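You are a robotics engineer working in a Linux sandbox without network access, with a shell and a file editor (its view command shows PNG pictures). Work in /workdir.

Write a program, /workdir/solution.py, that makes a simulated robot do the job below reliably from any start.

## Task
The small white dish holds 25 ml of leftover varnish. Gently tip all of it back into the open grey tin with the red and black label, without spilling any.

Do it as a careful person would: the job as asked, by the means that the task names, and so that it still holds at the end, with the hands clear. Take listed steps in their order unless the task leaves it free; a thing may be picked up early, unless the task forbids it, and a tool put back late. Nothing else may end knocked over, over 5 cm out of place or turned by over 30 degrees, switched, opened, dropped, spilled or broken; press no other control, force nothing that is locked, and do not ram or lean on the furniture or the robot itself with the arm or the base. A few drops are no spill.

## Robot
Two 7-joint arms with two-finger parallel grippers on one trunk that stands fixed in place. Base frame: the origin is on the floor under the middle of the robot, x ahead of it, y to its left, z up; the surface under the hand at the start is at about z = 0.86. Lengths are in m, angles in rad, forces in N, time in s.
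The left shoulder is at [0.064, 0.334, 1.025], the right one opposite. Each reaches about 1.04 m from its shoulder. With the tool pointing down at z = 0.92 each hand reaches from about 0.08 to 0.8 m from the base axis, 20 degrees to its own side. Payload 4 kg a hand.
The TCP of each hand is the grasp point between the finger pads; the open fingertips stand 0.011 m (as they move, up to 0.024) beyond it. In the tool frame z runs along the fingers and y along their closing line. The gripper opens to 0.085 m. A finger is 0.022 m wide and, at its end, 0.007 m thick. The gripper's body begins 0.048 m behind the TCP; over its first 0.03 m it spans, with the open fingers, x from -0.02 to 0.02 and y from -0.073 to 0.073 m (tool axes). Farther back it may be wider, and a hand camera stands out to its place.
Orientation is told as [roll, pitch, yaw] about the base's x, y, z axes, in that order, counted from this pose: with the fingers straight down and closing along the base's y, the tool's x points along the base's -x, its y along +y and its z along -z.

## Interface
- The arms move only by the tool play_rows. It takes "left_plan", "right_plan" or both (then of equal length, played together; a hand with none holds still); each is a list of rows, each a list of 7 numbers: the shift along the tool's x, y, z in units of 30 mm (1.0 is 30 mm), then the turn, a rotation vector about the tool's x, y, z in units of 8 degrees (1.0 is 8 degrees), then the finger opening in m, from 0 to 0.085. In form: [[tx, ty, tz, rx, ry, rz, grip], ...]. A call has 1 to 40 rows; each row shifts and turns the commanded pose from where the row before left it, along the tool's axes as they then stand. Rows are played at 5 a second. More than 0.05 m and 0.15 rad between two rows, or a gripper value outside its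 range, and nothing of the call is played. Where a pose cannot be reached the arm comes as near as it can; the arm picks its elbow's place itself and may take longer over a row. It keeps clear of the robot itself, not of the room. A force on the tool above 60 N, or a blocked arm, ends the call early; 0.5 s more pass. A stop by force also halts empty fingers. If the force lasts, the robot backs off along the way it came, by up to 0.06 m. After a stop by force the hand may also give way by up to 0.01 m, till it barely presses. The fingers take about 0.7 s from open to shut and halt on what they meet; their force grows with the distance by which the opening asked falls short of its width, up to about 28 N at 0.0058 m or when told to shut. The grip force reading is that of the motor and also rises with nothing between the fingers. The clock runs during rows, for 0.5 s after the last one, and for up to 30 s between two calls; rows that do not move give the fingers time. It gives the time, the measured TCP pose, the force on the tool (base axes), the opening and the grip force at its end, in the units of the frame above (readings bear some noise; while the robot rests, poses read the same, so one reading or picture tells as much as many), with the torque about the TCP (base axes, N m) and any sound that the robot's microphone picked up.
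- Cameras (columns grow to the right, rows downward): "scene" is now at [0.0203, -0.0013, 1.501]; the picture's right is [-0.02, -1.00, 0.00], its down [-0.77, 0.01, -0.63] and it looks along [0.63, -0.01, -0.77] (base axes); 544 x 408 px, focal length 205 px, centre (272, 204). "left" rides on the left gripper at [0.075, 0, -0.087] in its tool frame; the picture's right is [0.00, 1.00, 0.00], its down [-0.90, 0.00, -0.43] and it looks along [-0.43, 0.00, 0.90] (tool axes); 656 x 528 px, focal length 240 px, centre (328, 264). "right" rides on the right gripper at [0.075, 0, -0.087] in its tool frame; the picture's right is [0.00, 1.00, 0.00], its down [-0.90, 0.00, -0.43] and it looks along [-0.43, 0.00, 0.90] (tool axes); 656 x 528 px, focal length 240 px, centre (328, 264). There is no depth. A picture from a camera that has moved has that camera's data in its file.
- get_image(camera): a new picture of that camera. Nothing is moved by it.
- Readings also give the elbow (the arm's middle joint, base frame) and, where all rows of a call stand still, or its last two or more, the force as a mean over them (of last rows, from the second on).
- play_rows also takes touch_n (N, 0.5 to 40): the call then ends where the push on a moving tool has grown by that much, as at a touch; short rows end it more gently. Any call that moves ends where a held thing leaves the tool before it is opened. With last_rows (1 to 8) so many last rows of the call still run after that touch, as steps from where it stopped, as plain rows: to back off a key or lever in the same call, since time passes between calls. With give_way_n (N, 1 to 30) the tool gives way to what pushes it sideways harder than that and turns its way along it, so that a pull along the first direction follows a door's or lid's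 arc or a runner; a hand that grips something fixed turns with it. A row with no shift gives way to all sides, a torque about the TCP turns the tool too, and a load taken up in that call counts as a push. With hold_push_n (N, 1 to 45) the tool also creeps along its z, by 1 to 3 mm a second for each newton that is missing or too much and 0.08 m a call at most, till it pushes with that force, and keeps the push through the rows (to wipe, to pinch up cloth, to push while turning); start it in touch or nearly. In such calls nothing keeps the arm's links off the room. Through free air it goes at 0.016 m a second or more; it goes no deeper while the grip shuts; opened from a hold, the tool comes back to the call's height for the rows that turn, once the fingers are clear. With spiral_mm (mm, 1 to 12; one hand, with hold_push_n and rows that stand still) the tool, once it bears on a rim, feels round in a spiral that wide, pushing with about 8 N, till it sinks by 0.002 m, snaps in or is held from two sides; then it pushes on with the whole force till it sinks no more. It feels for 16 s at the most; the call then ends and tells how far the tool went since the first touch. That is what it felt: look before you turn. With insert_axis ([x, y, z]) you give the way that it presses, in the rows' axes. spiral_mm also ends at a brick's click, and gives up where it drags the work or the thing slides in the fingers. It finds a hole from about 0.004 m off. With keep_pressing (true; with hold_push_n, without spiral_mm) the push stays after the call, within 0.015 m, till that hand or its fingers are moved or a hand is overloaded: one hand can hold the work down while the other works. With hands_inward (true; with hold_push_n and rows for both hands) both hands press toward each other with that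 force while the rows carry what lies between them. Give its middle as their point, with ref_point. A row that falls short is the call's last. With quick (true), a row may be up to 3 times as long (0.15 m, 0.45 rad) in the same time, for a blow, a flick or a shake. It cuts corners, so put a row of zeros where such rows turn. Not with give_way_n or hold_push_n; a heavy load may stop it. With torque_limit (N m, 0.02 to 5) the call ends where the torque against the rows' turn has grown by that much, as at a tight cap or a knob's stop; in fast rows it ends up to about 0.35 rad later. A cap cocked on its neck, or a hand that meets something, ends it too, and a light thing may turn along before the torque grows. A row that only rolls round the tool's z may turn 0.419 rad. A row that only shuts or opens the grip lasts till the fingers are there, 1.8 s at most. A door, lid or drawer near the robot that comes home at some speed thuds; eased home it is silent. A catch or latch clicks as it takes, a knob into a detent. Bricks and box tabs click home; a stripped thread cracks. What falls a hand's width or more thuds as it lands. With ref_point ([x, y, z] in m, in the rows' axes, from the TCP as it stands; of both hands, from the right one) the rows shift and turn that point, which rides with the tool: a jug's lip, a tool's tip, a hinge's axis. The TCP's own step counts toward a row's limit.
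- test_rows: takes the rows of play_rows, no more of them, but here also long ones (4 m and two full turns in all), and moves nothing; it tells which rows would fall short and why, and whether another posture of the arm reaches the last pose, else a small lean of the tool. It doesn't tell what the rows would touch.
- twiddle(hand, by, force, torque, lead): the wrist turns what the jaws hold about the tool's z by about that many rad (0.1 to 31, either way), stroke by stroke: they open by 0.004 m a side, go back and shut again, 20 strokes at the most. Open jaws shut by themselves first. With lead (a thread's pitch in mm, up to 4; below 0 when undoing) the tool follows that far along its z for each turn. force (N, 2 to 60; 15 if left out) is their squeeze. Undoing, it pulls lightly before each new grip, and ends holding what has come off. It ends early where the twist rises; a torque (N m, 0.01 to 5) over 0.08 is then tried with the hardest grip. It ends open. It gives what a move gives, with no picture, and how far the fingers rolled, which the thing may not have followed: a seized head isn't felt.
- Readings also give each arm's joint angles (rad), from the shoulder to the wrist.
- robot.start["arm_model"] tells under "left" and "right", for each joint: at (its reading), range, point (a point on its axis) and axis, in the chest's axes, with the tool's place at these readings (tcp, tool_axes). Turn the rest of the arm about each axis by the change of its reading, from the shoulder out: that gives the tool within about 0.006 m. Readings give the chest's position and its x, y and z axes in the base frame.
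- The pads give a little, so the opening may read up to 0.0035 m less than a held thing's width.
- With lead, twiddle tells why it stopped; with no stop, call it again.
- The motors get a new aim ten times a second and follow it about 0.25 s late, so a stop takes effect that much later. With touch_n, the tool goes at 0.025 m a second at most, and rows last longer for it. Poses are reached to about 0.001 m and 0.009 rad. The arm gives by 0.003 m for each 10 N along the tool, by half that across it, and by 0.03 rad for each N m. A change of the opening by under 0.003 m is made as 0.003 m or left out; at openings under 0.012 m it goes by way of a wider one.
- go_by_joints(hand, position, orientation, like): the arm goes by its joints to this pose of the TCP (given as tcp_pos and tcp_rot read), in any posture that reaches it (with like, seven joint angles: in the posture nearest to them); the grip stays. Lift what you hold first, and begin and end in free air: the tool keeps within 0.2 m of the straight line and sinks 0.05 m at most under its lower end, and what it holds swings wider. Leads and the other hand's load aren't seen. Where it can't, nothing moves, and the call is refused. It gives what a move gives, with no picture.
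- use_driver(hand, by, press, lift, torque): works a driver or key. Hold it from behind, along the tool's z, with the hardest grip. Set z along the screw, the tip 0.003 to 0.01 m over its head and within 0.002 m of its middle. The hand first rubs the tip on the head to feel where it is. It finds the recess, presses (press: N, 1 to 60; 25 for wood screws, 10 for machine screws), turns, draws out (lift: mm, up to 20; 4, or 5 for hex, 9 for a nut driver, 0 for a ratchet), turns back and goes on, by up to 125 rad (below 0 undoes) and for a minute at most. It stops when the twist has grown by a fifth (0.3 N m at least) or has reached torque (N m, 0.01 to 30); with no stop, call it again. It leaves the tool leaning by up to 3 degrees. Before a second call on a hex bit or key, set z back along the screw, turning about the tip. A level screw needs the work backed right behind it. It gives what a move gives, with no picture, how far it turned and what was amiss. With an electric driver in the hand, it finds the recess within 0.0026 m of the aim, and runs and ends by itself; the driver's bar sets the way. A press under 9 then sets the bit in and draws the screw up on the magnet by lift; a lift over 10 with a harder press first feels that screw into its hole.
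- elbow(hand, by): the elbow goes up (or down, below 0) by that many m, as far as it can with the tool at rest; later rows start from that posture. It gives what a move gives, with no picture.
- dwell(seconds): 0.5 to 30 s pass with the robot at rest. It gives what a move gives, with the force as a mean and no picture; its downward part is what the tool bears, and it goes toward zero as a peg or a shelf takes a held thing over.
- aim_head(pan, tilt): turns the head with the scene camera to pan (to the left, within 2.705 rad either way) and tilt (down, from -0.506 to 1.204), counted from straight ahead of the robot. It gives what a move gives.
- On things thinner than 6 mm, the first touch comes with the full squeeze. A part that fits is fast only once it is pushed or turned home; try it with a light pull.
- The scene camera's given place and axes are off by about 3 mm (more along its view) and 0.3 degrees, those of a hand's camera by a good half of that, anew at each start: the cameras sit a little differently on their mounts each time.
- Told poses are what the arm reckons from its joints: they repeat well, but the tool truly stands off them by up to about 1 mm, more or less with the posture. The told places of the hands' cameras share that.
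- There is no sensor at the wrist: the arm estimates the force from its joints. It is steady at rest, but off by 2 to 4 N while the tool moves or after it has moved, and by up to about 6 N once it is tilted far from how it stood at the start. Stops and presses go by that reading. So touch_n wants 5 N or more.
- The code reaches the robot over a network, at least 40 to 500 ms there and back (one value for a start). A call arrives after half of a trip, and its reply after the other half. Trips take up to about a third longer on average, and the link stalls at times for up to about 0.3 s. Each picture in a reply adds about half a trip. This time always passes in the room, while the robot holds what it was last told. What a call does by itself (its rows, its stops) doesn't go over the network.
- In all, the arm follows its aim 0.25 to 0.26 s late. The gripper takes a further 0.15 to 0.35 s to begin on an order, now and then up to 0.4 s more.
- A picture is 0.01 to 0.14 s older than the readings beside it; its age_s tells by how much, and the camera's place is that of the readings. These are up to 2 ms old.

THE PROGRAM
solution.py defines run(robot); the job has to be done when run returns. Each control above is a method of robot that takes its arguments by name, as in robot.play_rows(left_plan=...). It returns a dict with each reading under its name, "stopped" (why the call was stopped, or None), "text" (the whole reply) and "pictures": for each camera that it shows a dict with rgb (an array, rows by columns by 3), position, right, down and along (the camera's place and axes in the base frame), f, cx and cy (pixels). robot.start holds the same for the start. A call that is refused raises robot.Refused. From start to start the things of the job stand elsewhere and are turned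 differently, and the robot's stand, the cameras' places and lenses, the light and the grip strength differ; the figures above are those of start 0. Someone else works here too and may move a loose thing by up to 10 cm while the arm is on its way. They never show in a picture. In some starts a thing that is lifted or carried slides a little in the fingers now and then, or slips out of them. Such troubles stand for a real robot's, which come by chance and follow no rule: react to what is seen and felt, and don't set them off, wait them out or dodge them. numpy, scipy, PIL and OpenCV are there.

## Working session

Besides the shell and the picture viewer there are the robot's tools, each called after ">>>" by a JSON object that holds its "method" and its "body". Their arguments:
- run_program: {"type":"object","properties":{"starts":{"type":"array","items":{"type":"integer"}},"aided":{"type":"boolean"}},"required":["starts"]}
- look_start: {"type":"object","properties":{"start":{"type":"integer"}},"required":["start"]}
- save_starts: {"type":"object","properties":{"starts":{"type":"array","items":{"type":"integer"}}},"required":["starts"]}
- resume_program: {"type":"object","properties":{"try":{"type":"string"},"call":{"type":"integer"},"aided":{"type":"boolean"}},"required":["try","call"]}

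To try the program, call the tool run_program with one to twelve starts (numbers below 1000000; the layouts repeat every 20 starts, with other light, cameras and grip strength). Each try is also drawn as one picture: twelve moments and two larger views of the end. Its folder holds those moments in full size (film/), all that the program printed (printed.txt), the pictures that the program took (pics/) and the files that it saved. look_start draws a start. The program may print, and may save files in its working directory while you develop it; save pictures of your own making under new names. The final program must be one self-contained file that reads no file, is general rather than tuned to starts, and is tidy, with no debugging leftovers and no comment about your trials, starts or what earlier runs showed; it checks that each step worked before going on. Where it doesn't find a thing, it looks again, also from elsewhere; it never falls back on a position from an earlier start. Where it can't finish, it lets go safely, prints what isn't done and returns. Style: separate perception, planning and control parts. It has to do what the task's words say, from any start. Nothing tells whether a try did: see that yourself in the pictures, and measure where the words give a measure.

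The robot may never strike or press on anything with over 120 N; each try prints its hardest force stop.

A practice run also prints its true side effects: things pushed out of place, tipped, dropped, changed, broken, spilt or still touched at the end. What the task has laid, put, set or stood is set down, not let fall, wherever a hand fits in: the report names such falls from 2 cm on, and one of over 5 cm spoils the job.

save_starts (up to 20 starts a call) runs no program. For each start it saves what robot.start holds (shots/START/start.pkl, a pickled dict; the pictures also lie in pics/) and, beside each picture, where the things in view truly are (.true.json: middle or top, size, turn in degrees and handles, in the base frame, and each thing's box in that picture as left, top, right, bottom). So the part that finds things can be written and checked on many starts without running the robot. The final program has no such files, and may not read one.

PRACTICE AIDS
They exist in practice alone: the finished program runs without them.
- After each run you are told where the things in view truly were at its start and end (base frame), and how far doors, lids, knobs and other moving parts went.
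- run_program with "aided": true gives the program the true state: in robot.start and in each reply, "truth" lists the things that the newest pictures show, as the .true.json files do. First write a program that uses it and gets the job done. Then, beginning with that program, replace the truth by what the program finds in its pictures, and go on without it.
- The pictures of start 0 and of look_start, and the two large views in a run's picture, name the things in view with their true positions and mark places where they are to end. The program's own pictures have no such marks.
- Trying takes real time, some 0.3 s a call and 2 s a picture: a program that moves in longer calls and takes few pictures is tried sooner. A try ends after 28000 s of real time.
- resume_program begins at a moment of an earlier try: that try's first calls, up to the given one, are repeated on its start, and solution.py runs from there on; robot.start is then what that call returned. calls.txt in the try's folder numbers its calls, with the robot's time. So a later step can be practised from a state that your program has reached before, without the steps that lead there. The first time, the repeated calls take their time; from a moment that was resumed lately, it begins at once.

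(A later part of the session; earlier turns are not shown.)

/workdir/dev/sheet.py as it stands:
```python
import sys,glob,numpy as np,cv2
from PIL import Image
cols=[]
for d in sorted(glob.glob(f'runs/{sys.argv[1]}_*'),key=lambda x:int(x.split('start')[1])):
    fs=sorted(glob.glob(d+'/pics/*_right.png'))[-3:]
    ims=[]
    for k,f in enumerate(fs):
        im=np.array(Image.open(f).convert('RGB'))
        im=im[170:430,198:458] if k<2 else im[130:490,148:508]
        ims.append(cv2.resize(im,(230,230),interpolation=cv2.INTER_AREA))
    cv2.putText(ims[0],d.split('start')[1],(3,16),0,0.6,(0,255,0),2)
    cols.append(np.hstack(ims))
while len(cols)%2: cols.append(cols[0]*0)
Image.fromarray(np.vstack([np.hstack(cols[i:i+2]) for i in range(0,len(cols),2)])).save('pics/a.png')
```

View /workdir/pics/a.png

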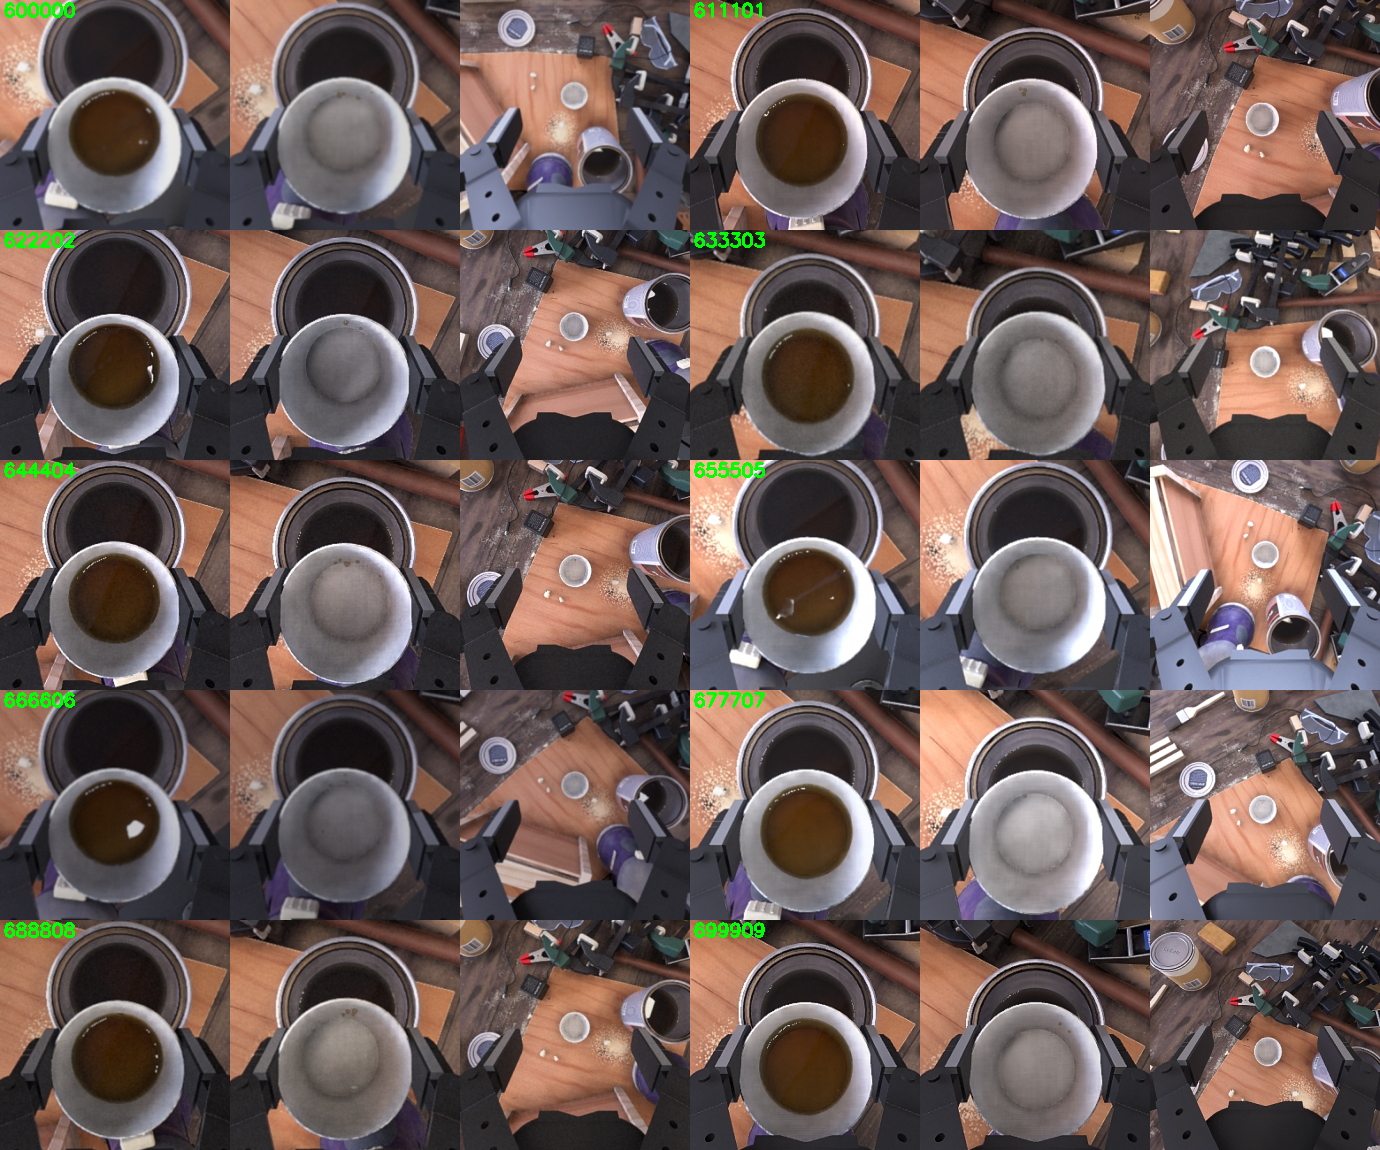

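>>> {"method": "run_program", "body": {"starts": [700010,711111,722212,733313,744414,755515,766616,777717,788818,799919]}}

```text
start 700010: the program ran to its end; ended at 110 s after 49 calls; force stops 0; side effects: none; picture: runs/058_start700010/film.png
truly, at the start (base frame, m): glue dish middle [0.561, -0.056, 0.881], turned -142.0 degrees; polyurethane tin middle [0.407, -0.121, 0.926], turned -137.0 degrees; speed dial middle [0.288, 0.053, 1.012], turned to 100.0 degrees (shut 0.0, open 200.0); sander switch middle [0.357, -0.029, 0.999], slid to -0.004 (shut -0.004, open 0.004); orbital sander middle [0.305, 0.031, 0.951], turned 128.0 degrees; beer caddy middle [0.442, 0.256, 0.942], turned 32.0 degrees; dust box middle [0.259, 0.09, 0.912], turned 128.0 degrees; sanding pad middle [0.325, 0.005, 0.872], turned to 0.0 degrees (shut 0.0, open 360.0); block plane middle [0.35, -0.297, 0.926], turned 33.0 degrees; plywood work board middle [0.474, 0.1, 0.863], turned 90.0 degrees; green-jawed bar clamp middle [0.395, -0.406, 0.904], turned 70.0 degrees; clamp trigger middle [0.363, -0.379, 0.942], turned to -0.0 degrees (shut 0.0, open 22.0); cardboard box lid middle [0.357, -0.3, 0.904], turned to -0.0 degrees (shut 0.0, open 150.0); wood shaving middle [0.468, -0.024, 0.871], turned 120.0 degrees; clamp trigger middle [0.451, -0.363, 0.948], turned to -0.0 degrees (shut 0.0, open 22.0); clamp release lever middle [0.396, -0.382, 0.931], turned to -0.0 degrees (shut 0.0, open 14.0)
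truly, at the end (base frame, m): glue dish middle [0.56, -0.056, 0.881], turned -142.0 degrees; polyurethane tin middle [0.407, -0.121, 0.926], turned -137.0 degrees; sander switch middle [0.357, -0.029, 0.999], slid to -0.004 (shut -0.004, open 0.004); glue cap middle [0.497, 0.572, 1.097], turned 28.0 degrees; black-jawed bar clamp middle [0.541, -0.331, 0.945], turned 79.0 degrees; green-jawed bar clamp middle [0.604, -0.309, 0.913], turned 68.0 degrees; mains adapter middle [0.682, -0.097, 0.88], turned 82.0 degrees; black-jawed bar clamp middle [0.552, -0.308, 0.895], turned 79.0 degrees; wood shaving middle [0.468, -0.024, 0.871], turned 120.0 degrees; wood shaving middle [0.569, 0.054, 0.869], turned -130.0 degrees; wood shaving middle [0.603, 0.052, 0.871], turned 175.0 degrees; spring clamp handle middle [0.68, -0.161, 0.869], turned to -0.0 degrees (shut 0.0, open 34.0); orbital sander middle [0.305, 0.031, 0.951], turned 128.0 degrees; black-jawed bar clamp middle [0.45, -0.383, 0.915], turned 60.0 degrees; speed dial middle [0.288, 0.053, 1.012], turned to 100.0 degrees (shut 0.0, open 200.0); spring clamp middle [0.698, -0.183, 0.869], turned -145.0 degrees
truly, parts that move: speed dial turns from 0 (shut) to 200 (open) degrees: 100 at the start, 100 to 100 on the way, 100 at the end; sander switch slides from -4 (shut) to 4 (open) mm: -4 at the start, -4 to -4 on the way, -4 at the end; sanding pad turns from 0 (shut) to 360 (open) degrees: 0 at the start, 0 to 0 on the way, 0 at the end; clamp trigger turns from 0 (shut) to 22 (open) degrees: -0 at the start, -0 to -0 on the way, -0 at the end; cardboard box lid turns from 0 (shut) to 150 (open) degrees: -0 at the start, -0 to -0 on the way, -0 at the end; clamp trigger turns from 0 (shut) to 22 (open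) degrees: -0 at the start, -0 to -0 on the way, -0 at the end; clamp release lever turns from 0 (shut) to 14 (open) degrees: -0 at the start, -0 to -0 on the way, -0 at the end; clamp release lever turns from 0 (shut) to 14 (open) degrees: -0 at the start, -0 to -0 on the way, -0 at the end
Done: the varnish is in the tin and the dish stands in its place.

start 711111: the program ran to its end; ended at 124 s after 49 calls; force stops 0; side effects: none; picture: runs/058_start711111/film.png
truly, at the start (base frame, m): glue dish middle [0.521, -0.056, 0.881], turned 140.0 degrees; polyurethane tin middle [0.357, -0.121, 0.926], turned -137.0 degrees; sander switch middle [0.307, -0.029, 0.999], slid to -0.004 (shut -0.004, open 0.004); speed dial middle [0.238, 0.053, 1.012], turned to 100.0 degrees (shut 0.0, open 200.0); green-jawed bar clamp middle [0.345, -0.406, 0.904], turned 70.0 degrees; block plane middle [0.3, -0.297, 0.926], turned 33.0 degrees; clamp trigger middle [0.401, -0.363, 0.948], turned to -0.0 degrees (shut 0.0, open 22.0); black-jawed bar clamp middle [0.4, -0.383, 0.915], turned 60.0 degrees; cardboard box lid middle [0.307, -0.3, 0.904], turned to -0.0 degrees (shut 0.0, open 150.0); clamp trigger middle [0.313, -0.379, 0.942], turned to -0.0 degrees (shut 0.0, open 22.0); black-jawed bar clamp middle [0.491, -0.331, 0.945], turned 79.0 degrees; clamp release lever middle [0.435, -0.356, 0.948], turned to -0.0 degrees (shut 0.0, open 14.0); orbital sander middle [0.255, 0.031, 0.951], turned 128.0 degrees; clamp release lever middle [0.346, -0.382, 0.931], turned to -0.0 degrees (shut 0.0, open 14.0); claw hammer middle [0.346, -0.249, 0.872], turned 4.0 degrees; clamp trigger middle [0.46, -0.323, 0.925], turned to -0.0 degrees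 (shut 0.0, open 22.0)
truly, at the end (base frame, m): glue dish middle [0.521, -0.055, 0.881], turned 140.0 degrees; polyurethane tin middle [0.357, -0.121, 0.926], turned -137.0 degrees; sander switch middle [0.307, -0.029, 0.999], slid to -0.004 (shut -0.004, open 0.004); black-jawed bar clamp middle [0.491, -0.331, 0.945], turned 79.0 degrees; green-jawed bar clamp middle [0.554, -0.309, 0.913], turned 68.0 degrees; mains adapter middle [0.632, -0.097, 0.88], turned 82.0 degrees; black-jawed bar clamp middle [0.502, -0.308, 0.895], turned 79.0 degrees; wood shaving middle [0.418, -0.024, 0.871], turned 120.0 degrees; wood shaving middle [0.553, 0.052, 0.871], turned 175.0 degrees; wood shaving middle [0.519, 0.054, 0.869], turned -130.0 degrees; bottle cap middle [0.706, 0.452, 1.09], turned -23.0 degrees; bottle cap middle [0.717, 0.385, 1.09], turned -70.0 degrees; spring clamp handle middle [0.63, -0.161, 0.869], turned to -0.0 degrees (shut 0.0, open 34.0); beer caddy middle [0.392, 0.256, 0.942], turned 32.0 degrees; black-jawed bar clamp middle [0.4, -0.383, 0.915], turned 60.0 degrees; speed dial middle [0.238, 0.053, 1.012], turned to 100.0 degrees (shut 0.0, open 200.0)
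truly, parts that move: sander switch slides from -4 (shut) to 4 (open) mm: -4 at the start, -4 to -4 on the way, -4 at the end; speed dial turns from 0 (shut) to 200 (open) degrees: 100 at the start, 100 to 100 on the way, 100 at the end; clamp trigger turns from 0 (shut) to 22 (open) degrees: -0 at the start, -0 to -0 on the way, -0 at the end; cardboard box lid turns from 0 (shut) to 150 (open) degrees: -0 at the start, -0 to -0 on the way, -0 at the end; clamp trigger turns from 0 (shut) to 22 (open) degrees: -0 at the start, -0 to -0 on the way, -0 at the end; clamp release lever turns from 0 (shut) to 14 (open) degrees: -0 at the start, -0 to -0 on the way, -0 at the end; clamp release lever turns from 0 (shut) to 14 (open) degrees: -0 at the start, -0 to -0 on the way, -0 at the end; clamp trigger turns from 0 (shut) to 22 (open) degrees: -0 at the start, -0 to -0 on the way, -0 at the end
Done: the varnish is in the tin and the dish stands in its place.

start 722212: the program ran to its end; ended at 125 s after 51 calls; force stops 0; side effects: none; picture: runs/058_start722212/film.png
truly, at the start (base frame, m): glue dish middle [0.576, -0.076, 0.881], turned -76.0 degrees; polyurethane tin middle [0.407, -0.171, 0.926], turned -137.0 degrees; speed dial middle [0.288, 0.003, 1.012], turned to 100.0 degrees (shut 0.0, open 200.0); sander switch middle [0.357, -0.08, 0.999], slid to -0.004 (shut -0.004, open 0.004); orbital sander middle [0.305, -0.019, 0.951], turned 128.0 degrees; block plane middle [0.35, -0.347, 0.926], turned 33.0 degrees; clamp trigger middle [0.363, -0.429, 0.942], turned to -0.0 degrees (shut 0.0, open 22.0); green-jawed bar clamp middle [0.395, -0.456, 0.904], turned 70.0 degrees; clamp trigger middle [0.451, -0.413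, 0.948], turned to -0.0 degrees (shut 0.0, open 22.0); cardboard box lid middle [0.357, -0.35, 0.904], turned to -0.0 degrees (shut 0.0, open 150.0); beer caddy middle [0.442, 0.206, 0.942], turned 32.0 degrees; clamp release lever middle [0.396, -0.432, 0.931], turned to -0.0 degrees (shut 0.0, open 14.0); clamp release lever middle [0.485, -0.407, 0.948], turned to -0.0 degrees (shut 0.0, open 14.0); dust box middle [0.259, 0.04, 0.912], turned 128.0 degrees; black-jawed bar clamp middle [0.45, -0.433, 0.915], turned 60.0 degrees; sliding jaw middle [0.489, -0.444, 0.953], slid to -0.0 (shut -0.04, open 0.15)
truly, at the end (base frame, m): glue dish middle [0.575, -0.075, 0.881], turned -80.0 degrees; polyurethane tin middle [0.407, -0.171, 0.926], turned -137.0 degrees; sander switch middle [0.357, -0.08, 0.999], slid to -0.004 (shut -0.004, open 0.004); wood shaving middle [0.603, 0.002, 0.871], turned 175.0 degrees; wood shaving middle [0.569, 0.003, 0.869], turned -130.0 degrees; mains adapter middle [0.682, -0.147, 0.88], turned 82.0 degrees; wood shaving middle [0.666, -0.068, 0.863], turned -20.0 degrees; wood shaving middle [0.468, -0.075, 0.871], turned 120.0 degrees; black-jawed bar clamp middle [0.541, -0.381, 0.945], turned 79.0 degrees; green-jawed bar clamp middle [0.604, -0.359, 0.913], turned 68.0 degrees; black-jawed bar clamp middle [0.552, -0.359, 0.895], turned 79.0 degrees; spring clamp handle middle [0.68, -0.211, 0.869], turned to -0.0 degrees (shut 0.0, open 34.0); barrel plug middle [0.747, -0.104, 0.864], turned 100.0 degrees; plywood work board middle [0.474, 0.05, 0.863], turned 90.0 degrees; spring clamp middle [0.698, -0.234, 0.869], turned -146.0 degrees; orbital sander middle [0.305, -0.019, 0.951], turned 128.0 degrees
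truly, parts that move: speed dial turns from 0 (shut) to 200 (open) degrees: 100 at the start, 100 to 100 on the way, 100 at the end; sander switch slides from -4 (shut) to 4 (open) mm: -4 at the start, -4 to -4 on the way, -4 at the end; clamp trigger turns from 0 (shut) to 22 (open) degrees: -0 at the start, -0 to -0 on the way, -0 at the end; clamp trigger turns from 0 (shut) to 22 (open) degrees: -0 at the start, -0 to -0 on the way, -0 at the end; cardboard box lid turns from 0 (shut) to 150 (open) degrees: -0 at the start, -0 to -0 on the way, -0 at the end; clamp release lever turns from 0 (shut) to 14 (open) degrees: -0 at the start, -0 to -0 on the way, -0 at the end; clamp release lever turns from 0 (shut) to 14 (open) degrees: -0 at the start, -0 to -0 on the way, -0 at the end; sliding jaw slides from -40 (shut) to 150 (open) mm: -0 at the start, -0 to -0 on the way, -0 at the end
Done: the varnish is in the tin and the dish stands in its place.

start 733313: the program ran to its end; ended at 110 s after 49 calls; force stops 0; side effects: none; picture: runs/058_start733313/film.png
truly, at the start (base frame, m): glue dish middle [0.491, -0.068, 0.881], turned 114.0 degrees; polyurethane tin middle [0.357, -0.121, 0.926], turned -137.0 degrees; sander switch middle [0.307, -0.029, 0.999], slid to -0.004 (shut -0.004, open 0.004); speed dial middle [0.238, 0.053, 1.012], turned to 100.0 degrees (shut 0.0, open 200.0); clamp trigger middle [0.401, -0.363, 0.948], turned to -0.0 degrees (shut 0.0, open 22.0); clamp release lever middle [0.435, -0.356, 0.948], turned to -0.0 degrees (shut 0.0, open 14.0); green-jawed bar clamp middle [0.345, -0.406, 0.904], turned 70.0 degrees; orbital sander middle [0.255, 0.031, 0.951], turned 128.0 degrees; clamp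 trigger middle [0.313, -0.379, 0.942], turned to -0.0 degrees (shut 0.0, open 22.0); sliding jaw middle [0.439, -0.393, 0.953], slid to -0.0 (shut -0.04, open 0.15); black-jawed bar clamp middle [0.4, -0.383, 0.915], turned 60.0 degrees; clamp release lever middle [0.346, -0.382, 0.931], turned to -0.0 degrees (shut 0.0, open 14.0); block plane middle [0.3, -0.297, 0.926], turned 33.0 degrees; clamp trigger middle [0.46, -0.323, 0.925], turned to -0.0 degrees (shut 0.0, open 22.0); cardboard box lid middle [0.307, -0.3, 0.904], turned to -0.0 degrees (shut 0.0, open 150.0); black-jawed bar clamp middle [0.491, -0.331, 0.945], turned 79.0 degrees
truly, at the end (base frame, m): glue dish middle [0.491, -0.067, 0.881], turned 114.0 degrees; polyurethane tin middle [0.357, -0.121, 0.926], turned -137.0 degrees; sander switch middle [0.307, -0.029, 0.999], slid to -0.004 (shut -0.004, open 0.004); black-jawed bar clamp middle [0.491, -0.331, 0.945], turned 79.0 degrees; green-jawed bar clamp middle [0.554, -0.309, 0.913], turned 68.0 degrees; black-jawed bar clamp middle [0.502, -0.308, 0.895], turned 79.0 degrees; wood shaving middle [0.418, -0.024, 0.871], turned 120.0 degrees; mains adapter middle [0.632, -0.097, 0.88], turned 82.0 degrees; speed dial middle [0.238, 0.053, 1.012], turned to 100.0 degrees (shut 0.0, open 200.0); wood shaving middle [0.519, 0.054, 0.869], turned -130.0 degrees; orbital sander middle [0.255, 0.031, 0.951], turned 128.0 degrees; wood shaving middle [0.553, 0.052, 0.871], turned 175.0 degrees; black-jawed bar clamp middle [0.4, -0.383, 0.915], turned 60.0 degrees; bottle cap middle [0.706, 0.452, 1.09], turned -23.0 degrees; bottle cap middle [0.717, 0.385, 1.09], turned -70.0 degrees; spring clamp handle middle [0.63, -0.161, 0.869], turned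 to -0.0 degrees (shut 0.0, open 34.0)
truly, parts that move: sander switch slides from -4 (shut) to 4 (open) mm: -4 at the start, -4 to -4 on the way, -4 at the end; speed dial turns from 0 (shut) to 200 (open) degrees: 100 at the start, 100 to 100 on the way, 100 at the end; clamp trigger turns from 0 (shut) to 22 (open) degrees: -0 at the start, -0 to -0 on the way, -0 at the end; clamp release lever turns from 0 (shut) to 14 (open) degrees: -0 at the start, -0 to -0 on the way, -0 at the end; clamp trigger turns from 0 (shut) to 22 (open) degrees: -0 at the start, -0 to -0 on the way, -0 at the end; sliding jaw slides from -40 (shut) to 150 (open) mm: -0 at the start, -0 to -0 on the way, 0 at the end; clamp release lever turns from 0 (shut) to 14 (open) degrees: -0 at the start, -0 to -0 on the way, -0 at the end; clamp trigger turns from 0 (shut) to 22 (open) degrees: -0 at the start, -0 to -0 on the way, -0 at the end
Done: the varnish is in the tin and the dish stands in its place.

start 744414: the program ran to its end; ended at 114 s after 49 calls; force stops 0; side effects: none; picture: runs/058_start744414/film.png
truly, at the start (base frame, m): glue dish middle [0.533, -0.037, 0.881], turned -109.0 degrees; polyurethane tin middle [0.357, -0.121, 0.926], turned -137.0 degrees; speed dial middle [0.238, 0.053, 1.012], turned to 100.0 degrees (shut 0.0, open 200.0); sander switch middle [0.307, -0.03, 0.999], slid to -0.004 (shut -0.004, open 0.004); beer caddy middle [0.392, 0.256, 0.942], turned 32.0 degrees; orbital sander middle [0.255, 0.031, 0.951], turned 128.0 degrees; green-jawed bar clamp middle [0.345, -0.406, 0.904], turned 70.0 degrees; block plane middle [0.3, -0.297, 0.926], turned 33.0 degrees; black-jawed bar clamp middle [0.4,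 -0.383, 0.915], turned 60.0 degrees; clamp trigger middle [0.401, -0.363, 0.948], turned to -0.0 degrees (shut 0.0, open 22.0); cardboard box lid middle [0.307, -0.3, 0.904], turned to -0.0 degrees (shut 0.0, open 150.0); black-jawed bar clamp middle [0.49, -0.331, 0.945], turned 79.0 degrees; clamp trigger middle [0.313, -0.379, 0.942], turned to -0.0 degrees (shut 0.0, open 22.0); clamp release lever middle [0.435, -0.357, 0.948], turned to -0.0 degrees (shut 0.0, open 14.0); dust box middle [0.209, 0.09, 0.912], turned 128.0 degrees; clamp release lever middle [0.346, -0.382, 0.931], turned to -0.0 degrees (shut 0.0, open 14.0)
truly, at the end (base frame, m): glue dish middle [0.533, -0.038, 0.881], turned -109.0 degrees; polyurethane tin middle [0.357, -0.121, 0.926], turned -137.0 degrees; sander switch middle [0.307, -0.03, 0.999], slid to -0.004 (shut -0.004, open 0.004); black-jawed bar clamp middle [0.491, -0.331, 0.945], turned 79.0 degrees; mains adapter middle [0.632, -0.097, 0.88], turned 82.0 degrees; green-jawed bar clamp middle [0.554, -0.309, 0.913], turned 68.0 degrees; wood shaving middle [0.553, 0.052, 0.871], turned 175.0 degrees; wood shaving middle [0.519, 0.053, 0.869], turned -130.0 degrees; wood shaving middle [0.418, -0.025, 0.871], turned 120.0 degrees; black-jawed bar clamp middle [0.502, -0.309, 0.895], turned 79.0 degrees; bottle cap middle [0.717, 0.385, 1.09], turned -70.0 degrees; spring clamp handle middle [0.63, -0.161, 0.869], turned to -0.0 degrees (shut 0.0, open 34.0); beer caddy middle [0.392, 0.256, 0.942], turned 32.0 degrees; speed dial middle [0.238, 0.053, 1.012], turned to 100.0 degrees (shut 0.0, open 200.0); barrel plug middle [0.697, -0.054, 0.864], turned 100.0 degrees; wood glue bottle middle [0.447, 0.572, 0.974],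 turned 28.0 degrees
truly, parts that move: speed dial turns from 0 (shut) to 200 (open) degrees: 100 at the start, 100 to 100 on the way, 100 at the end; sander switch slides from -4 (shut) to 4 (open) mm: -4 at the start, -4 to -4 on the way, -4 at the end; clamp trigger turns from 0 (shut) to 22 (open) degrees: -0 at the start, -0 to -0 on the way, -0 at the end; cardboard box lid turns from 0 (shut) to 150 (open) degrees: -0 at the start, -0 to -0 on the way, -0 at the end; clamp trigger turns from 0 (shut) to 22 (open) degrees: -0 at the start, -0 to -0 on the way, -0 at the end; clamp release lever turns from 0 (shut) to 14 (open) degrees: -0 at the start, -0 to -0 on the way, -0 at the end; clamp release lever turns from 0 (shut) to 14 (open) degrees: -0 at the start, -0 to -0 on the way, -0 at the end; clamp trigger turns from 0 (shut) to 22 (open) degrees: -0 at the start, -0 to -0 on the way, -0 at the end
Done: the varnish is in the tin and the dish stands in its place.

start 755515: the program ran to its end; ended at 114 s after 49 calls; force stops 0; side effects: none; picture: runs/058_start755515/film.png
truly, at the start (base frame, m): glue dish middle [0.545, -0.059, 0.881], turned 160.0 degrees; polyurethane tin middle [0.407, -0.121, 0.926], turned -137.0 degrees; speed dial middle [0.288, 0.053, 1.012], turned to 100.0 degrees (shut 0.0, open 200.0); sander switch middle [0.357, -0.03, 0.999], slid to -0.004 (shut -0.004, open 0.004); orbital sander middle [0.305, 0.031, 0.951], turned 128.0 degrees; dust box middle [0.259, 0.09, 0.912], turned 128.0 degrees; beer caddy middle [0.442, 0.256, 0.942], turned 32.0 degrees; sanding pad middle [0.325, 0.005, 0.872], turned to 0.0 degrees (shut 0.0, open 360.0); plywood work board middle [0.474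, 0.1, 0.863], turned 90.0 degrees; wood shaving middle [0.468, -0.025, 0.871], turned 120.0 degrees; block plane middle [0.35, -0.297, 0.926], turned 33.0 degrees; green-jawed bar clamp middle [0.395, -0.406, 0.904], turned 70.0 degrees; clamp trigger middle [0.363, -0.379, 0.942], turned to -0.0 degrees (shut 0.0, open 22.0); cardboard box lid middle [0.357, -0.3, 0.904], turned to -0.0 degrees (shut 0.0, open 150.0); clamp trigger middle [0.451, -0.363, 0.948], turned to -0.0 degrees (shut 0.0, open 22.0); clamp release lever middle [0.396, -0.382, 0.931], turned to -0.0 degrees (shut 0.0, open 14.0)
truly, at the end (base frame, m): glue dish middle [0.543, -0.06, 0.881], turned 160.0 degrees; polyurethane tin middle [0.407, -0.121, 0.926], turned -137.0 degrees; sander switch middle [0.357, -0.03, 0.999], slid to -0.004 (shut -0.004, open 0.004); black-jawed bar clamp middle [0.541, -0.331, 0.945], turned 79.0 degrees; green-jawed bar clamp middle [0.604, -0.309, 0.913], turned 68.0 degrees; wood shaving middle [0.468, -0.025, 0.871], turned 120.0 degrees; black-jawed bar clamp middle [0.552, -0.309, 0.895], turned 79.0 degrees; mains adapter middle [0.682, -0.097, 0.88], turned 82.0 degrees; speed dial middle [0.288, 0.053, 1.012], turned to 100.0 degrees (shut 0.0, open 200.0); wood shaving middle [0.603, 0.052, 0.871], turned 175.0 degrees; orbital sander middle [0.305, 0.031, 0.951], turned 128.0 degrees; black-jawed bar clamp middle [0.45, -0.383, 0.915], turned 60.0 degrees; spring clamp handle middle [0.68, -0.161, 0.869], turned to -0.0 degrees (shut 0.0, open 34.0); beer caddy middle [0.442, 0.256, 0.942], turned 32.0 degrees; wood glue bottle middle [0.497, 0.572, 0.974], turned 28.0 degrees; spring clamp middle [0.698, -0.184, 0.869], turned -146.0 degrees
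truly, parts that move: speed dial turns from 0 (shut) to 200 (open) degrees: 100 at the start, 100 to 100 on the way, 100 at the end; sander switch slides from -4 (shut) to 4 (open) mm: -4 at the start, -4 to -4 on the way, -4 at the end; sanding pad turns from 0 (shut) to 360 (open) degrees: 0 at the start, 0 to 0 on the way, 0 at the end; clamp trigger turns from 0 (shut) to 22 (open) degrees: -0 at the start, -0 to -0 on the way, -0 at the end; cardboard box lid turns from 0 (shut) to 150 (open) degrees: -0 at the start, -0 to -0 on the way, -0 at the end; clamp trigger turns from 0 (shut) to 22 (open) degrees: -0 at the start, -0 to -0 on the way, -0 at the end; clamp release lever turns from 0 (shut) to 14 (open) degrees: -0 at the start, -0 to -0 on the way, -0 at the end; clamp release lever turns from 0 (shut) to 14 (open) degrees: -0 at the start, -0 to -0 on the way, -0 at the end
Done: the varnish is in the tin and the dish stands in its place.

start 766616: the program ran to its end; ended at 115 s after 49 calls; force stops 0; side effects: none; picture: runs/058_start766616/film.png
truly, at the start (base frame, m): glue dish middle [0.519, -0.036, 0.881], turned 63.0 degrees; polyurethane tin middle [0.357, -0.121, 0.926], turned -137.0 degrees; speed dial middle [0.238, 0.053, 1.012], turned to 100.0 degrees (shut 0.0, open 200.0); sander switch middle [0.307, -0.029, 0.999], slid to -0.004 (shut -0.004, open 0.004); orbital sander middle [0.255, 0.031, 0.951], turned 128.0 degrees; beer caddy middle [0.392, 0.256, 0.942], turned 32.0 degrees; dust box middle [0.209, 0.09, 0.912], turned 128.0 degrees; plywood work board middle [0.424, 0.1, 0.863], turned 90.0 degrees; sanding pad middle [0.275, 0.005, 0.872], turned to 0.0 degrees (shut 0.0, open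 360.0); wood shaving middle [0.418, -0.024, 0.871], turned 120.0 degrees; block plane middle [0.3, -0.297, 0.926], turned 33.0 degrees; green-jawed bar clamp middle [0.345, -0.406, 0.904], turned 70.0 degrees; clamp trigger middle [0.401, -0.363, 0.948], turned to -0.0 degrees (shut 0.0, open 22.0); clamp trigger middle [0.313, -0.379, 0.942], turned to -0.0 degrees (shut 0.0, open 22.0); clamp release lever middle [0.435, -0.356, 0.948], turned to -0.0 degrees (shut 0.0, open 14.0); cardboard box lid middle [0.307, -0.3, 0.904], turned to -0.0 degrees (shut 0.0, open 150.0)
truly, at the end (base frame, m): glue dish middle [0.517, -0.036, 0.881], turned 58.0 degrees; polyurethane tin middle [0.357, -0.121, 0.926], turned -137.0 degrees; sander switch middle [0.307, -0.029, 0.999], slid to -0.004 (shut -0.004, open 0.004); black-jawed bar clamp middle [0.491, -0.331, 0.945], turned 79.0 degrees; mains adapter middle [0.632, -0.097, 0.88], turned 82.0 degrees; green-jawed bar clamp middle [0.554, -0.309, 0.913], turned 68.0 degrees; wood shaving middle [0.553, 0.052, 0.871], turned 175.0 degrees; wood shaving middle [0.519, 0.054, 0.869], turned -130.0 degrees; wood shaving middle [0.418, -0.024, 0.871], turned 120.0 degrees; black-jawed bar clamp middle [0.502, -0.308, 0.895], turned 79.0 degrees; spring clamp handle middle [0.63, -0.161, 0.869], turned to -0.0 degrees (shut 0.0, open 34.0); orbital sander middle [0.255, 0.031, 0.951], turned 128.0 degrees; speed dial middle [0.238, 0.053, 1.012], turned to 100.0 degrees (shut 0.0, open 200.0); bottle cap middle [0.706, 0.452, 1.09], turned -23.0 degrees; barrel plug middle [0.697, -0.054, 0.864], turned 100.0 degrees; bottle cap middle [0.717, 0.385, 1.09], turned -70.0 degrees
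truly, parts that move: speed dial turns from 0 (shut) to 200 (open) degrees: 100 at the start, 100 to 100 on the way, 100 at the end; sander switch slides from -4 (shut) to 4 (open) mm: -4 at the start, -4 to -4 on the way, -4 at the end; sanding pad turns from 0 (shut) to 360 (open) degrees: 0 at the start, 0 to 0 on the way, 0 at the end; clamp trigger turns from 0 (shut) to 22 (open) degrees: -0 at the start, -0 to -0 on the way, -0 at the end; clamp trigger turns from 0 (shut) to 22 (open) degrees: -0 at the start, -0 to -0 on the way, -0 at the end; clamp release lever turns from 0 (shut) to 14 (open) degrees: -0 at the start, -0 to -0 on the way, -0 at the end; cardboard box lid turns from 0 (shut) to 150 (open) degrees: -0 at the start, -0 to -0 on the way, -0 at the end; clamp release lever turns from 0 (shut) to 14 (open) degrees: -0 at the start, -0 to -0 on the way, -0 at the end
Done: the varnish is in the tin and the dish stands in its place.

start 777717: the program ran to its end; ended at 123 s after 51 calls; force stops 0; side effects: none; picture: runs/058_start777717/film.png
truly, at the start (base frame, m): glue dish middle [0.527, -0.023, 0.881], turned 45.0 degrees; polyurethane tin middle [0.357, -0.121, 0.926], turned -137.0 degrees; sander switch middle [0.307, -0.03, 0.999], slid to -0.004 (shut -0.004, open 0.004); speed dial middle [0.238, 0.053, 1.012], turned to 100.0 degrees (shut 0.0, open 200.0); orbital sander middle [0.255, 0.031, 0.951], turned 128.0 degrees; green-jawed bar clamp middle [0.345, -0.406, 0.904], turned 70.0 degrees; block plane middle [0.3, -0.297, 0.926], turned 33.0 degrees; beer caddy middle [0.392, 0.256, 0.942], turned 32.0 degrees; black-jawed bar clamp middle [0.4, -0.383, 0.915], turned 60.0 degrees;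 clamp trigger middle [0.401, -0.363, 0.948], turned to -0.0 degrees (shut 0.0, open 22.0); cardboard box lid middle [0.307, -0.3, 0.904], turned to -0.0 degrees (shut 0.0, open 150.0); black-jawed bar clamp middle [0.49, -0.331, 0.945], turned 79.0 degrees; clamp trigger middle [0.313, -0.379, 0.942], turned to -0.0 degrees (shut 0.0, open 22.0); clamp release lever middle [0.435, -0.357, 0.948], turned to -0.0 degrees (shut 0.0, open 14.0); claw hammer middle [0.346, -0.249, 0.872], turned 4.0 degrees; dust box middle [0.209, 0.09, 0.912], turned 128.0 degrees
truly, at the end (base frame, m): glue dish middle [0.53, -0.022, 0.881], turned 49.0 degrees; polyurethane tin middle [0.357, -0.121, 0.926], turned -137.0 degrees; wood shaving middle [0.553, 0.052, 0.871], turned 175.0 degrees; wood shaving middle [0.519, 0.053, 0.869], turned -130.0 degrees; mains adapter middle [0.632, -0.097, 0.88], turned 82.0 degrees; sander switch middle [0.307, -0.03, 0.999], slid to -0.004 (shut -0.004, open 0.004); wood shaving middle [0.616, -0.018, 0.863], turned -20.0 degrees; wood shaving middle [0.418, -0.025, 0.871], turned 120.0 degrees; black-jawed bar clamp middle [0.491, -0.331, 0.945], turned 79.0 degrees; green-jawed bar clamp middle [0.554, -0.309, 0.913], turned 68.0 degrees; glue cap middle [0.447, 0.572, 1.097], turned 28.0 degrees; black-jawed bar clamp middle [0.502, -0.309, 0.895], turned 79.0 degrees; spring clamp handle middle [0.63, -0.161, 0.869], turned to -0.0 degrees (shut 0.0, open 34.0); barrel plug middle [0.697, -0.054, 0.864], turned 100.0 degrees; plywood work board middle [0.424, 0.1, 0.863], turned 90.0 degrees; spring clamp middle [0.648, -0.184, 0.869], turned -146.0 degrees
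truly, parts that move: sander switch slides from -4 (shut) to 4 (open) mm: -4 at the start, -4 to -4 on the way, -4 at the end; speed dial turns from 0 (shut) to 200 (open) degrees: 100 at the start, 100 to 100 on the way, 100 at the end; clamp trigger turns from 0 (shut) to 22 (open) degrees: -0 at the start, -0 to -0 on the way, -0 at the end; cardboard box lid turns from 0 (shut) to 150 (open) degrees: -0 at the start, -0 to -0 on the way, -0 at the end; clamp trigger turns from 0 (shut) to 22 (open) degrees: -0 at the start, -0 to -0 on the way, -0 at the end; clamp release lever turns from 0 (shut) to 14 (open) degrees: -0 at the start, -0 to -0 on the way, -0 at the end; clamp release lever turns from 0 (shut) to 14 (open) degrees: -0 at the start, -0 to -0 on the way, -0 at the end; clamp release lever turns from 0 (shut) to 14 (open) degrees: -0 at the start, -0 to -0 on the way, -0 at the end
Done: the varnish is in the tin and the dish stands in its place.

start 788818: the program ran to its end; ended at 117 s after 49 calls; force stops 0; side effects: none; picture: runs/058_start788818/film.png
truly, at the start (base frame, m): glue dish middle [0.495, -0.071, 0.881], turned -157.0 degrees; polyurethane tin middle [0.357, -0.121, 0.926], turned -137.0 degrees; sander switch middle [0.307, -0.029, 0.999], slid to -0.004 (shut -0.004, open 0.004); speed dial middle [0.238, 0.053, 1.012], turned to 100.0 degrees (shut 0.0, open 200.0); orbital sander middle [0.255, 0.031, 0.951], turned 128.0 degrees; block plane middle [0.3, -0.297, 0.926], turned 33.0 degrees; green-jawed bar clamp middle [0.345, -0.406, 0.904], turned 70.0 degrees; clamp trigger middle [0.313, -0.379, 0.942], turned to -0.0 degrees (shut 0.0, open 22.0); beer caddy middle [0.392, 0.256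, 0.942], turned 32.0 degrees; clamp trigger middle [0.401, -0.363, 0.948], turned to -0.0 degrees (shut 0.0, open 22.0); cardboard box lid middle [0.307, -0.3, 0.904], turned to -0.0 degrees (shut 0.0, open 150.0); clamp release lever middle [0.346, -0.382, 0.931], turned to -0.0 degrees (shut 0.0, open 14.0); clamp release lever middle [0.435, -0.356, 0.948], turned to -0.0 degrees (shut 0.0, open 14.0); black-jawed bar clamp middle [0.4, -0.383, 0.915], turned 60.0 degrees; dust box middle [0.209, 0.09, 0.912], turned 128.0 degrees; sliding jaw middle [0.439, -0.393, 0.953], slid to -0.0 (shut -0.04, open 0.15)
truly, at the end (base frame, m): glue dish middle [0.496, -0.074, 0.881], turned -164.0 degrees; polyurethane tin middle [0.357, -0.121, 0.926], turned -137.0 degrees; sander switch middle [0.307, -0.029, 0.999], slid to -0.004 (shut -0.004, open 0.004); black-jawed bar clamp middle [0.491, -0.331, 0.945], turned 79.0 degrees; green-jawed bar clamp middle [0.554, -0.309, 0.913], turned 68.0 degrees; black-jawed bar clamp middle [0.502, -0.308, 0.895], turned 79.0 degrees; wood shaving middle [0.418, -0.024, 0.871], turned 120.0 degrees; mains adapter middle [0.632, -0.097, 0.88], turned 82.0 degrees; speed dial middle [0.238, 0.053, 1.012], turned to 100.0 degrees (shut 0.0, open 200.0); wood shaving middle [0.553, 0.052, 0.871], turned 175.0 degrees; black-jawed bar clamp middle [0.4, -0.383, 0.915], turned 60.0 degrees; orbital sander middle [0.255, 0.031, 0.951], turned 128.0 degrees; bottle cap middle [0.706, 0.452, 1.09], turned -23.0 degrees; bottle cap middle [0.717, 0.385, 1.09], turned -70.0 degrees; spring clamp handle middle [0.63, -0.161, 0.869], turned to -0.0 degrees (shut 0.0, open 34.0); beer caddy middle [0.392, 0.256, 0.942], turned 32.0 degrees
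truly, parts that move: sander switch slides from -4 (shut) to 4 (open) mm: -4 at the start, -4 to -4 on the way, -4 at the end; speed dial turns from 0 (shut) to 200 (open) degrees: 100 at the start, 100 to 100 on the way, 100 at the end; clamp trigger turns from 0 (shut) to 22 (open) degrees: -0 at the start, -0 to -0 on the way, -0 at the end; clamp trigger turns from 0 (shut) to 22 (open) degrees: -0 at the start, -0 to -0 on the way, -0 at the end; cardboard box lid turns from 0 (shut) to 150 (open) degrees: -0 at the start, -0 to -0 on the way, -0 at the end; clamp release lever turns from 0 (shut) to 14 (open) degrees: -0 at the start, -0 to -0 on the way, -0 at the end; clamp release lever turns from 0 (shut) to 14 (open) degrees: -0 at the start, -0 to -0 on the way, -0 at the end; sliding jaw slides from -40 (shut) to 150 (open) mm: -0 at the start, -0 to -0 on the way, 0 at the end
Done: the varnish is in the tin and the dish stands in its place.

start 799919: the program ran to its end; ended at 109 s after 49 calls; force stops 0; side effects: none; picture: runs/058_start799919/film.png
truly, at the start (base frame, m): glue dish middle [0.514, -0.055, 0.881], turned 101.0 degrees; polyurethane tin middle [0.357, -0.121, 0.926], turned -137.0 degrees; speed dial middle [0.238, 0.053, 1.012], turned to 100.0 degrees (shut 0.0, open 200.0); sander switch middle [0.307, -0.03, 0.999], slid to -0.004 (shut -0.004, open 0.004); orbital sander middle [0.255, 0.031, 0.951], turned 128.0 degrees; beer caddy middle [0.392, 0.256, 0.942], turned 32.0 degrees; green-jawed bar clamp middle [0.345, -0.406, 0.904], turned 70.0 degrees; block plane middle [0.3, -0.297, 0.926], turned 33.0 degrees; clamp trigger middle [0.401, -0.363, 0.948], turned to -0.0 degrees (shut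 0.0, open 22.0); cardboard box lid middle [0.307, -0.3, 0.904], turned to -0.0 degrees (shut 0.0, open 150.0); clamp trigger middle [0.313, -0.379, 0.942], turned to -0.0 degrees (shut 0.0, open 22.0); black-jawed bar clamp middle [0.4, -0.383, 0.915], turned 60.0 degrees; clamp release lever middle [0.435, -0.357, 0.948], turned to -0.0 degrees (shut 0.0, open 14.0); black-jawed bar clamp middle [0.49, -0.331, 0.945], turned 79.0 degrees; clamp release lever middle [0.346, -0.382, 0.931], turned to -0.0 degrees (shut 0.0, open 14.0); dust box middle [0.209, 0.09, 0.912], turned 128.0 degrees
truly, at the end (base frame, m): glue dish middle [0.508, -0.054, 0.881], turned 105.0 degrees; polyurethane tin middle [0.357, -0.121, 0.926], turned -137.0 degrees; sander switch middle [0.307, -0.03, 0.999], slid to -0.004 (shut -0.004, open 0.004); black-jawed bar clamp middle [0.491, -0.331, 0.945], turned 79.0 degrees; green-jawed bar clamp middle [0.554, -0.309, 0.913], turned 68.0 degrees; mains adapter middle [0.632, -0.097, 0.88], turned 82.0 degrees; black-jawed bar clamp middle [0.502, -0.309, 0.895], turned 79.0 degrees; wood shaving middle [0.418, -0.025, 0.871], turned 120.0 degrees; wood shaving middle [0.553, 0.052, 0.871], turned 175.0 degrees; wood shaving middle [0.519, 0.053, 0.869], turned -130.0 degrees; bottle cap middle [0.717, 0.385, 1.09], turned -70.0 degrees; speed dial middle [0.238, 0.053, 1.012], turned to 100.0 degrees (shut 0.0, open 200.0); spring clamp handle middle [0.63, -0.161, 0.869], turned to -0.0 degrees (shut 0.0, open 34.0); orbital sander middle [0.255, 0.031, 0.951], turned 128.0 degrees; beer caddy middle [0.392, 0.256, 0.942], turned 32.0 degrees; black-jawed bar clamp middle [0.4, -0.383, 0.915], turned 60.0 degrees
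truly, parts that move: speed dial turns from 0 (shut) to 200 (open) degrees: 100 at the start, 100 to 100 on the way, 100 at the end; sander switch slides from -4 (shut) to 4 (open) mm: -4 at the start, -4 to -4 on the way, -4 at the end; clamp trigger turns from 0 (shut) to 22 (open) degrees: -0 at the start, -0 to -0 on the way, -0 at the end; cardboard box lid turns from 0 (shut) to 150 (open) degrees: -0 at the start, -0 to -0 on the way, -0 at the end; clamp trigger turns from 0 (shut) to 22 (open) degrees: -0 at the start, -0 to -0 on the way, -0 at the end; clamp release lever turns from 0 (shut) to 14 (open) degrees: -0 at the start, -0 to -0 on the way, -0 at the end; clamp release lever turns from 0 (shut) to 14 (open) degrees: -0 at the start, -0 to -0 on the way, -0 at the end; clamp trigger turns from 0 (shut) to 22 (open) degrees: -0 at the start, -0 to -0 on the way, -0 at the end
Done: the varnish is in the tin and the dish stands in its place.
```

```bash
cd /workdir; python3 dev/sheet.py 058; md5sum solution.py dev/clean_v3.py; grep -nE "open\(|pickle|truth|import os|start[0-9]" solution.py; grep -n "print(" solution.py; awk 'length>120' solution.py; cat runs/05[78]_*/printed.txt | sort | uniq -c
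```

```text
95b2371804f7730655e63e7908581b0a  solution.py
95b2371804f7730655e63e7908581b0a  dev/clean_v3.py
870:                print(f"Trouble: {trouble}.")
873:    print(job.report())
     20 Done: the varnish is in the tin and the dish stands in its place.
```

View /workdir/pics/a.png

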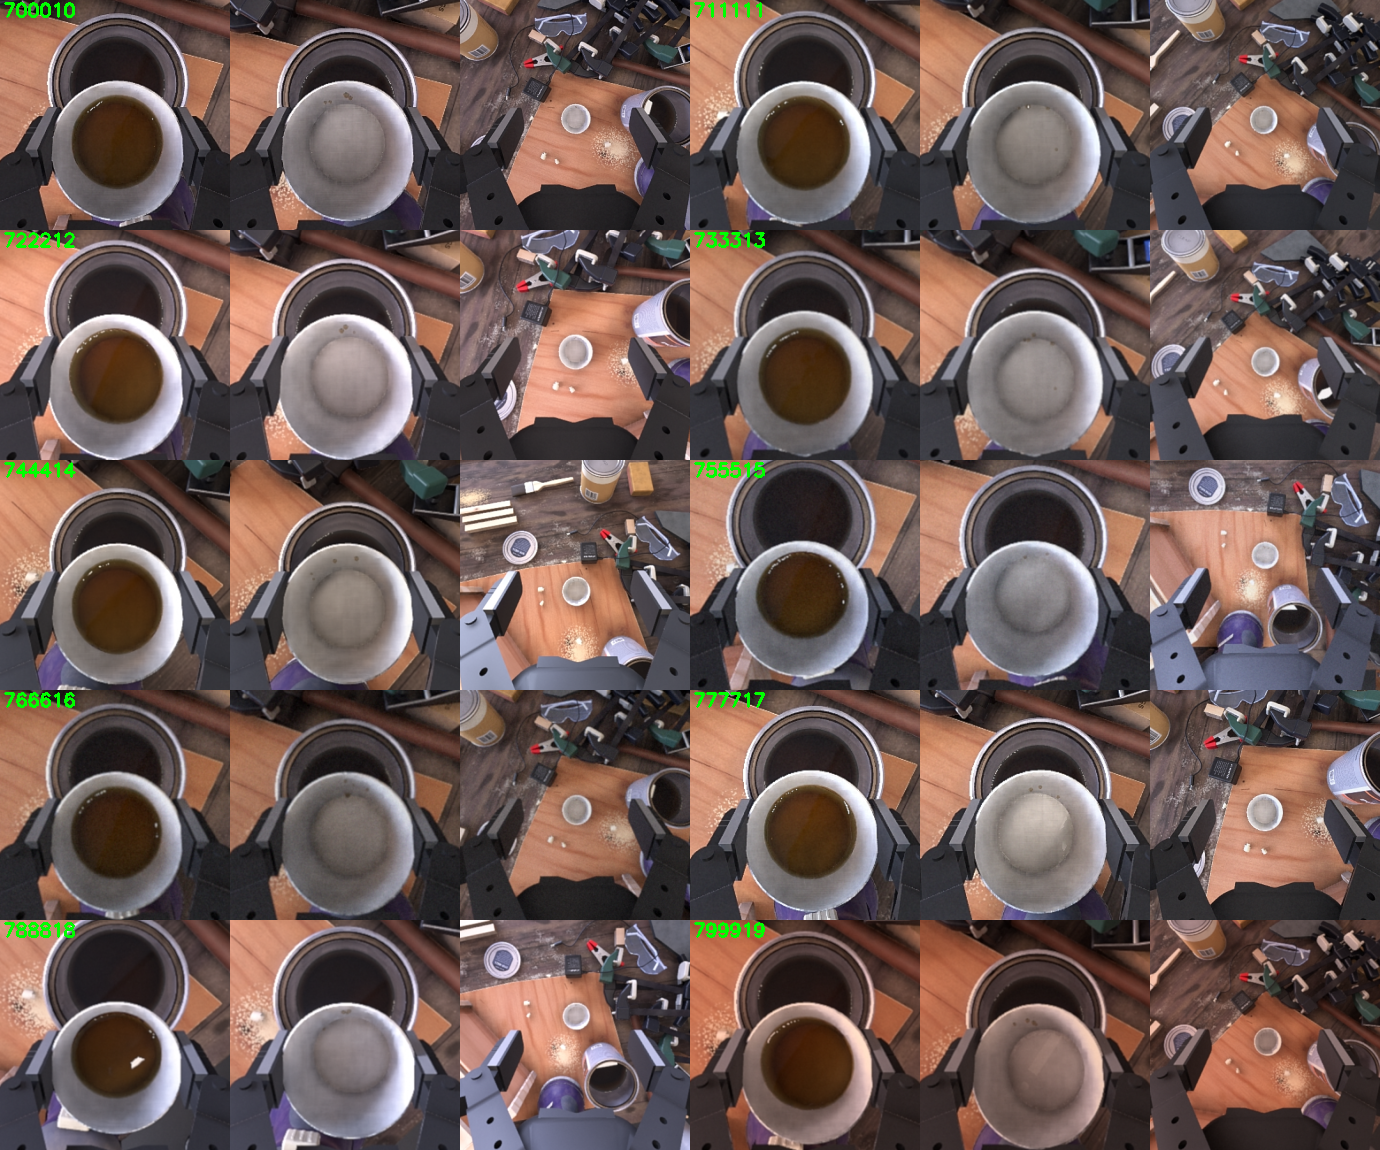

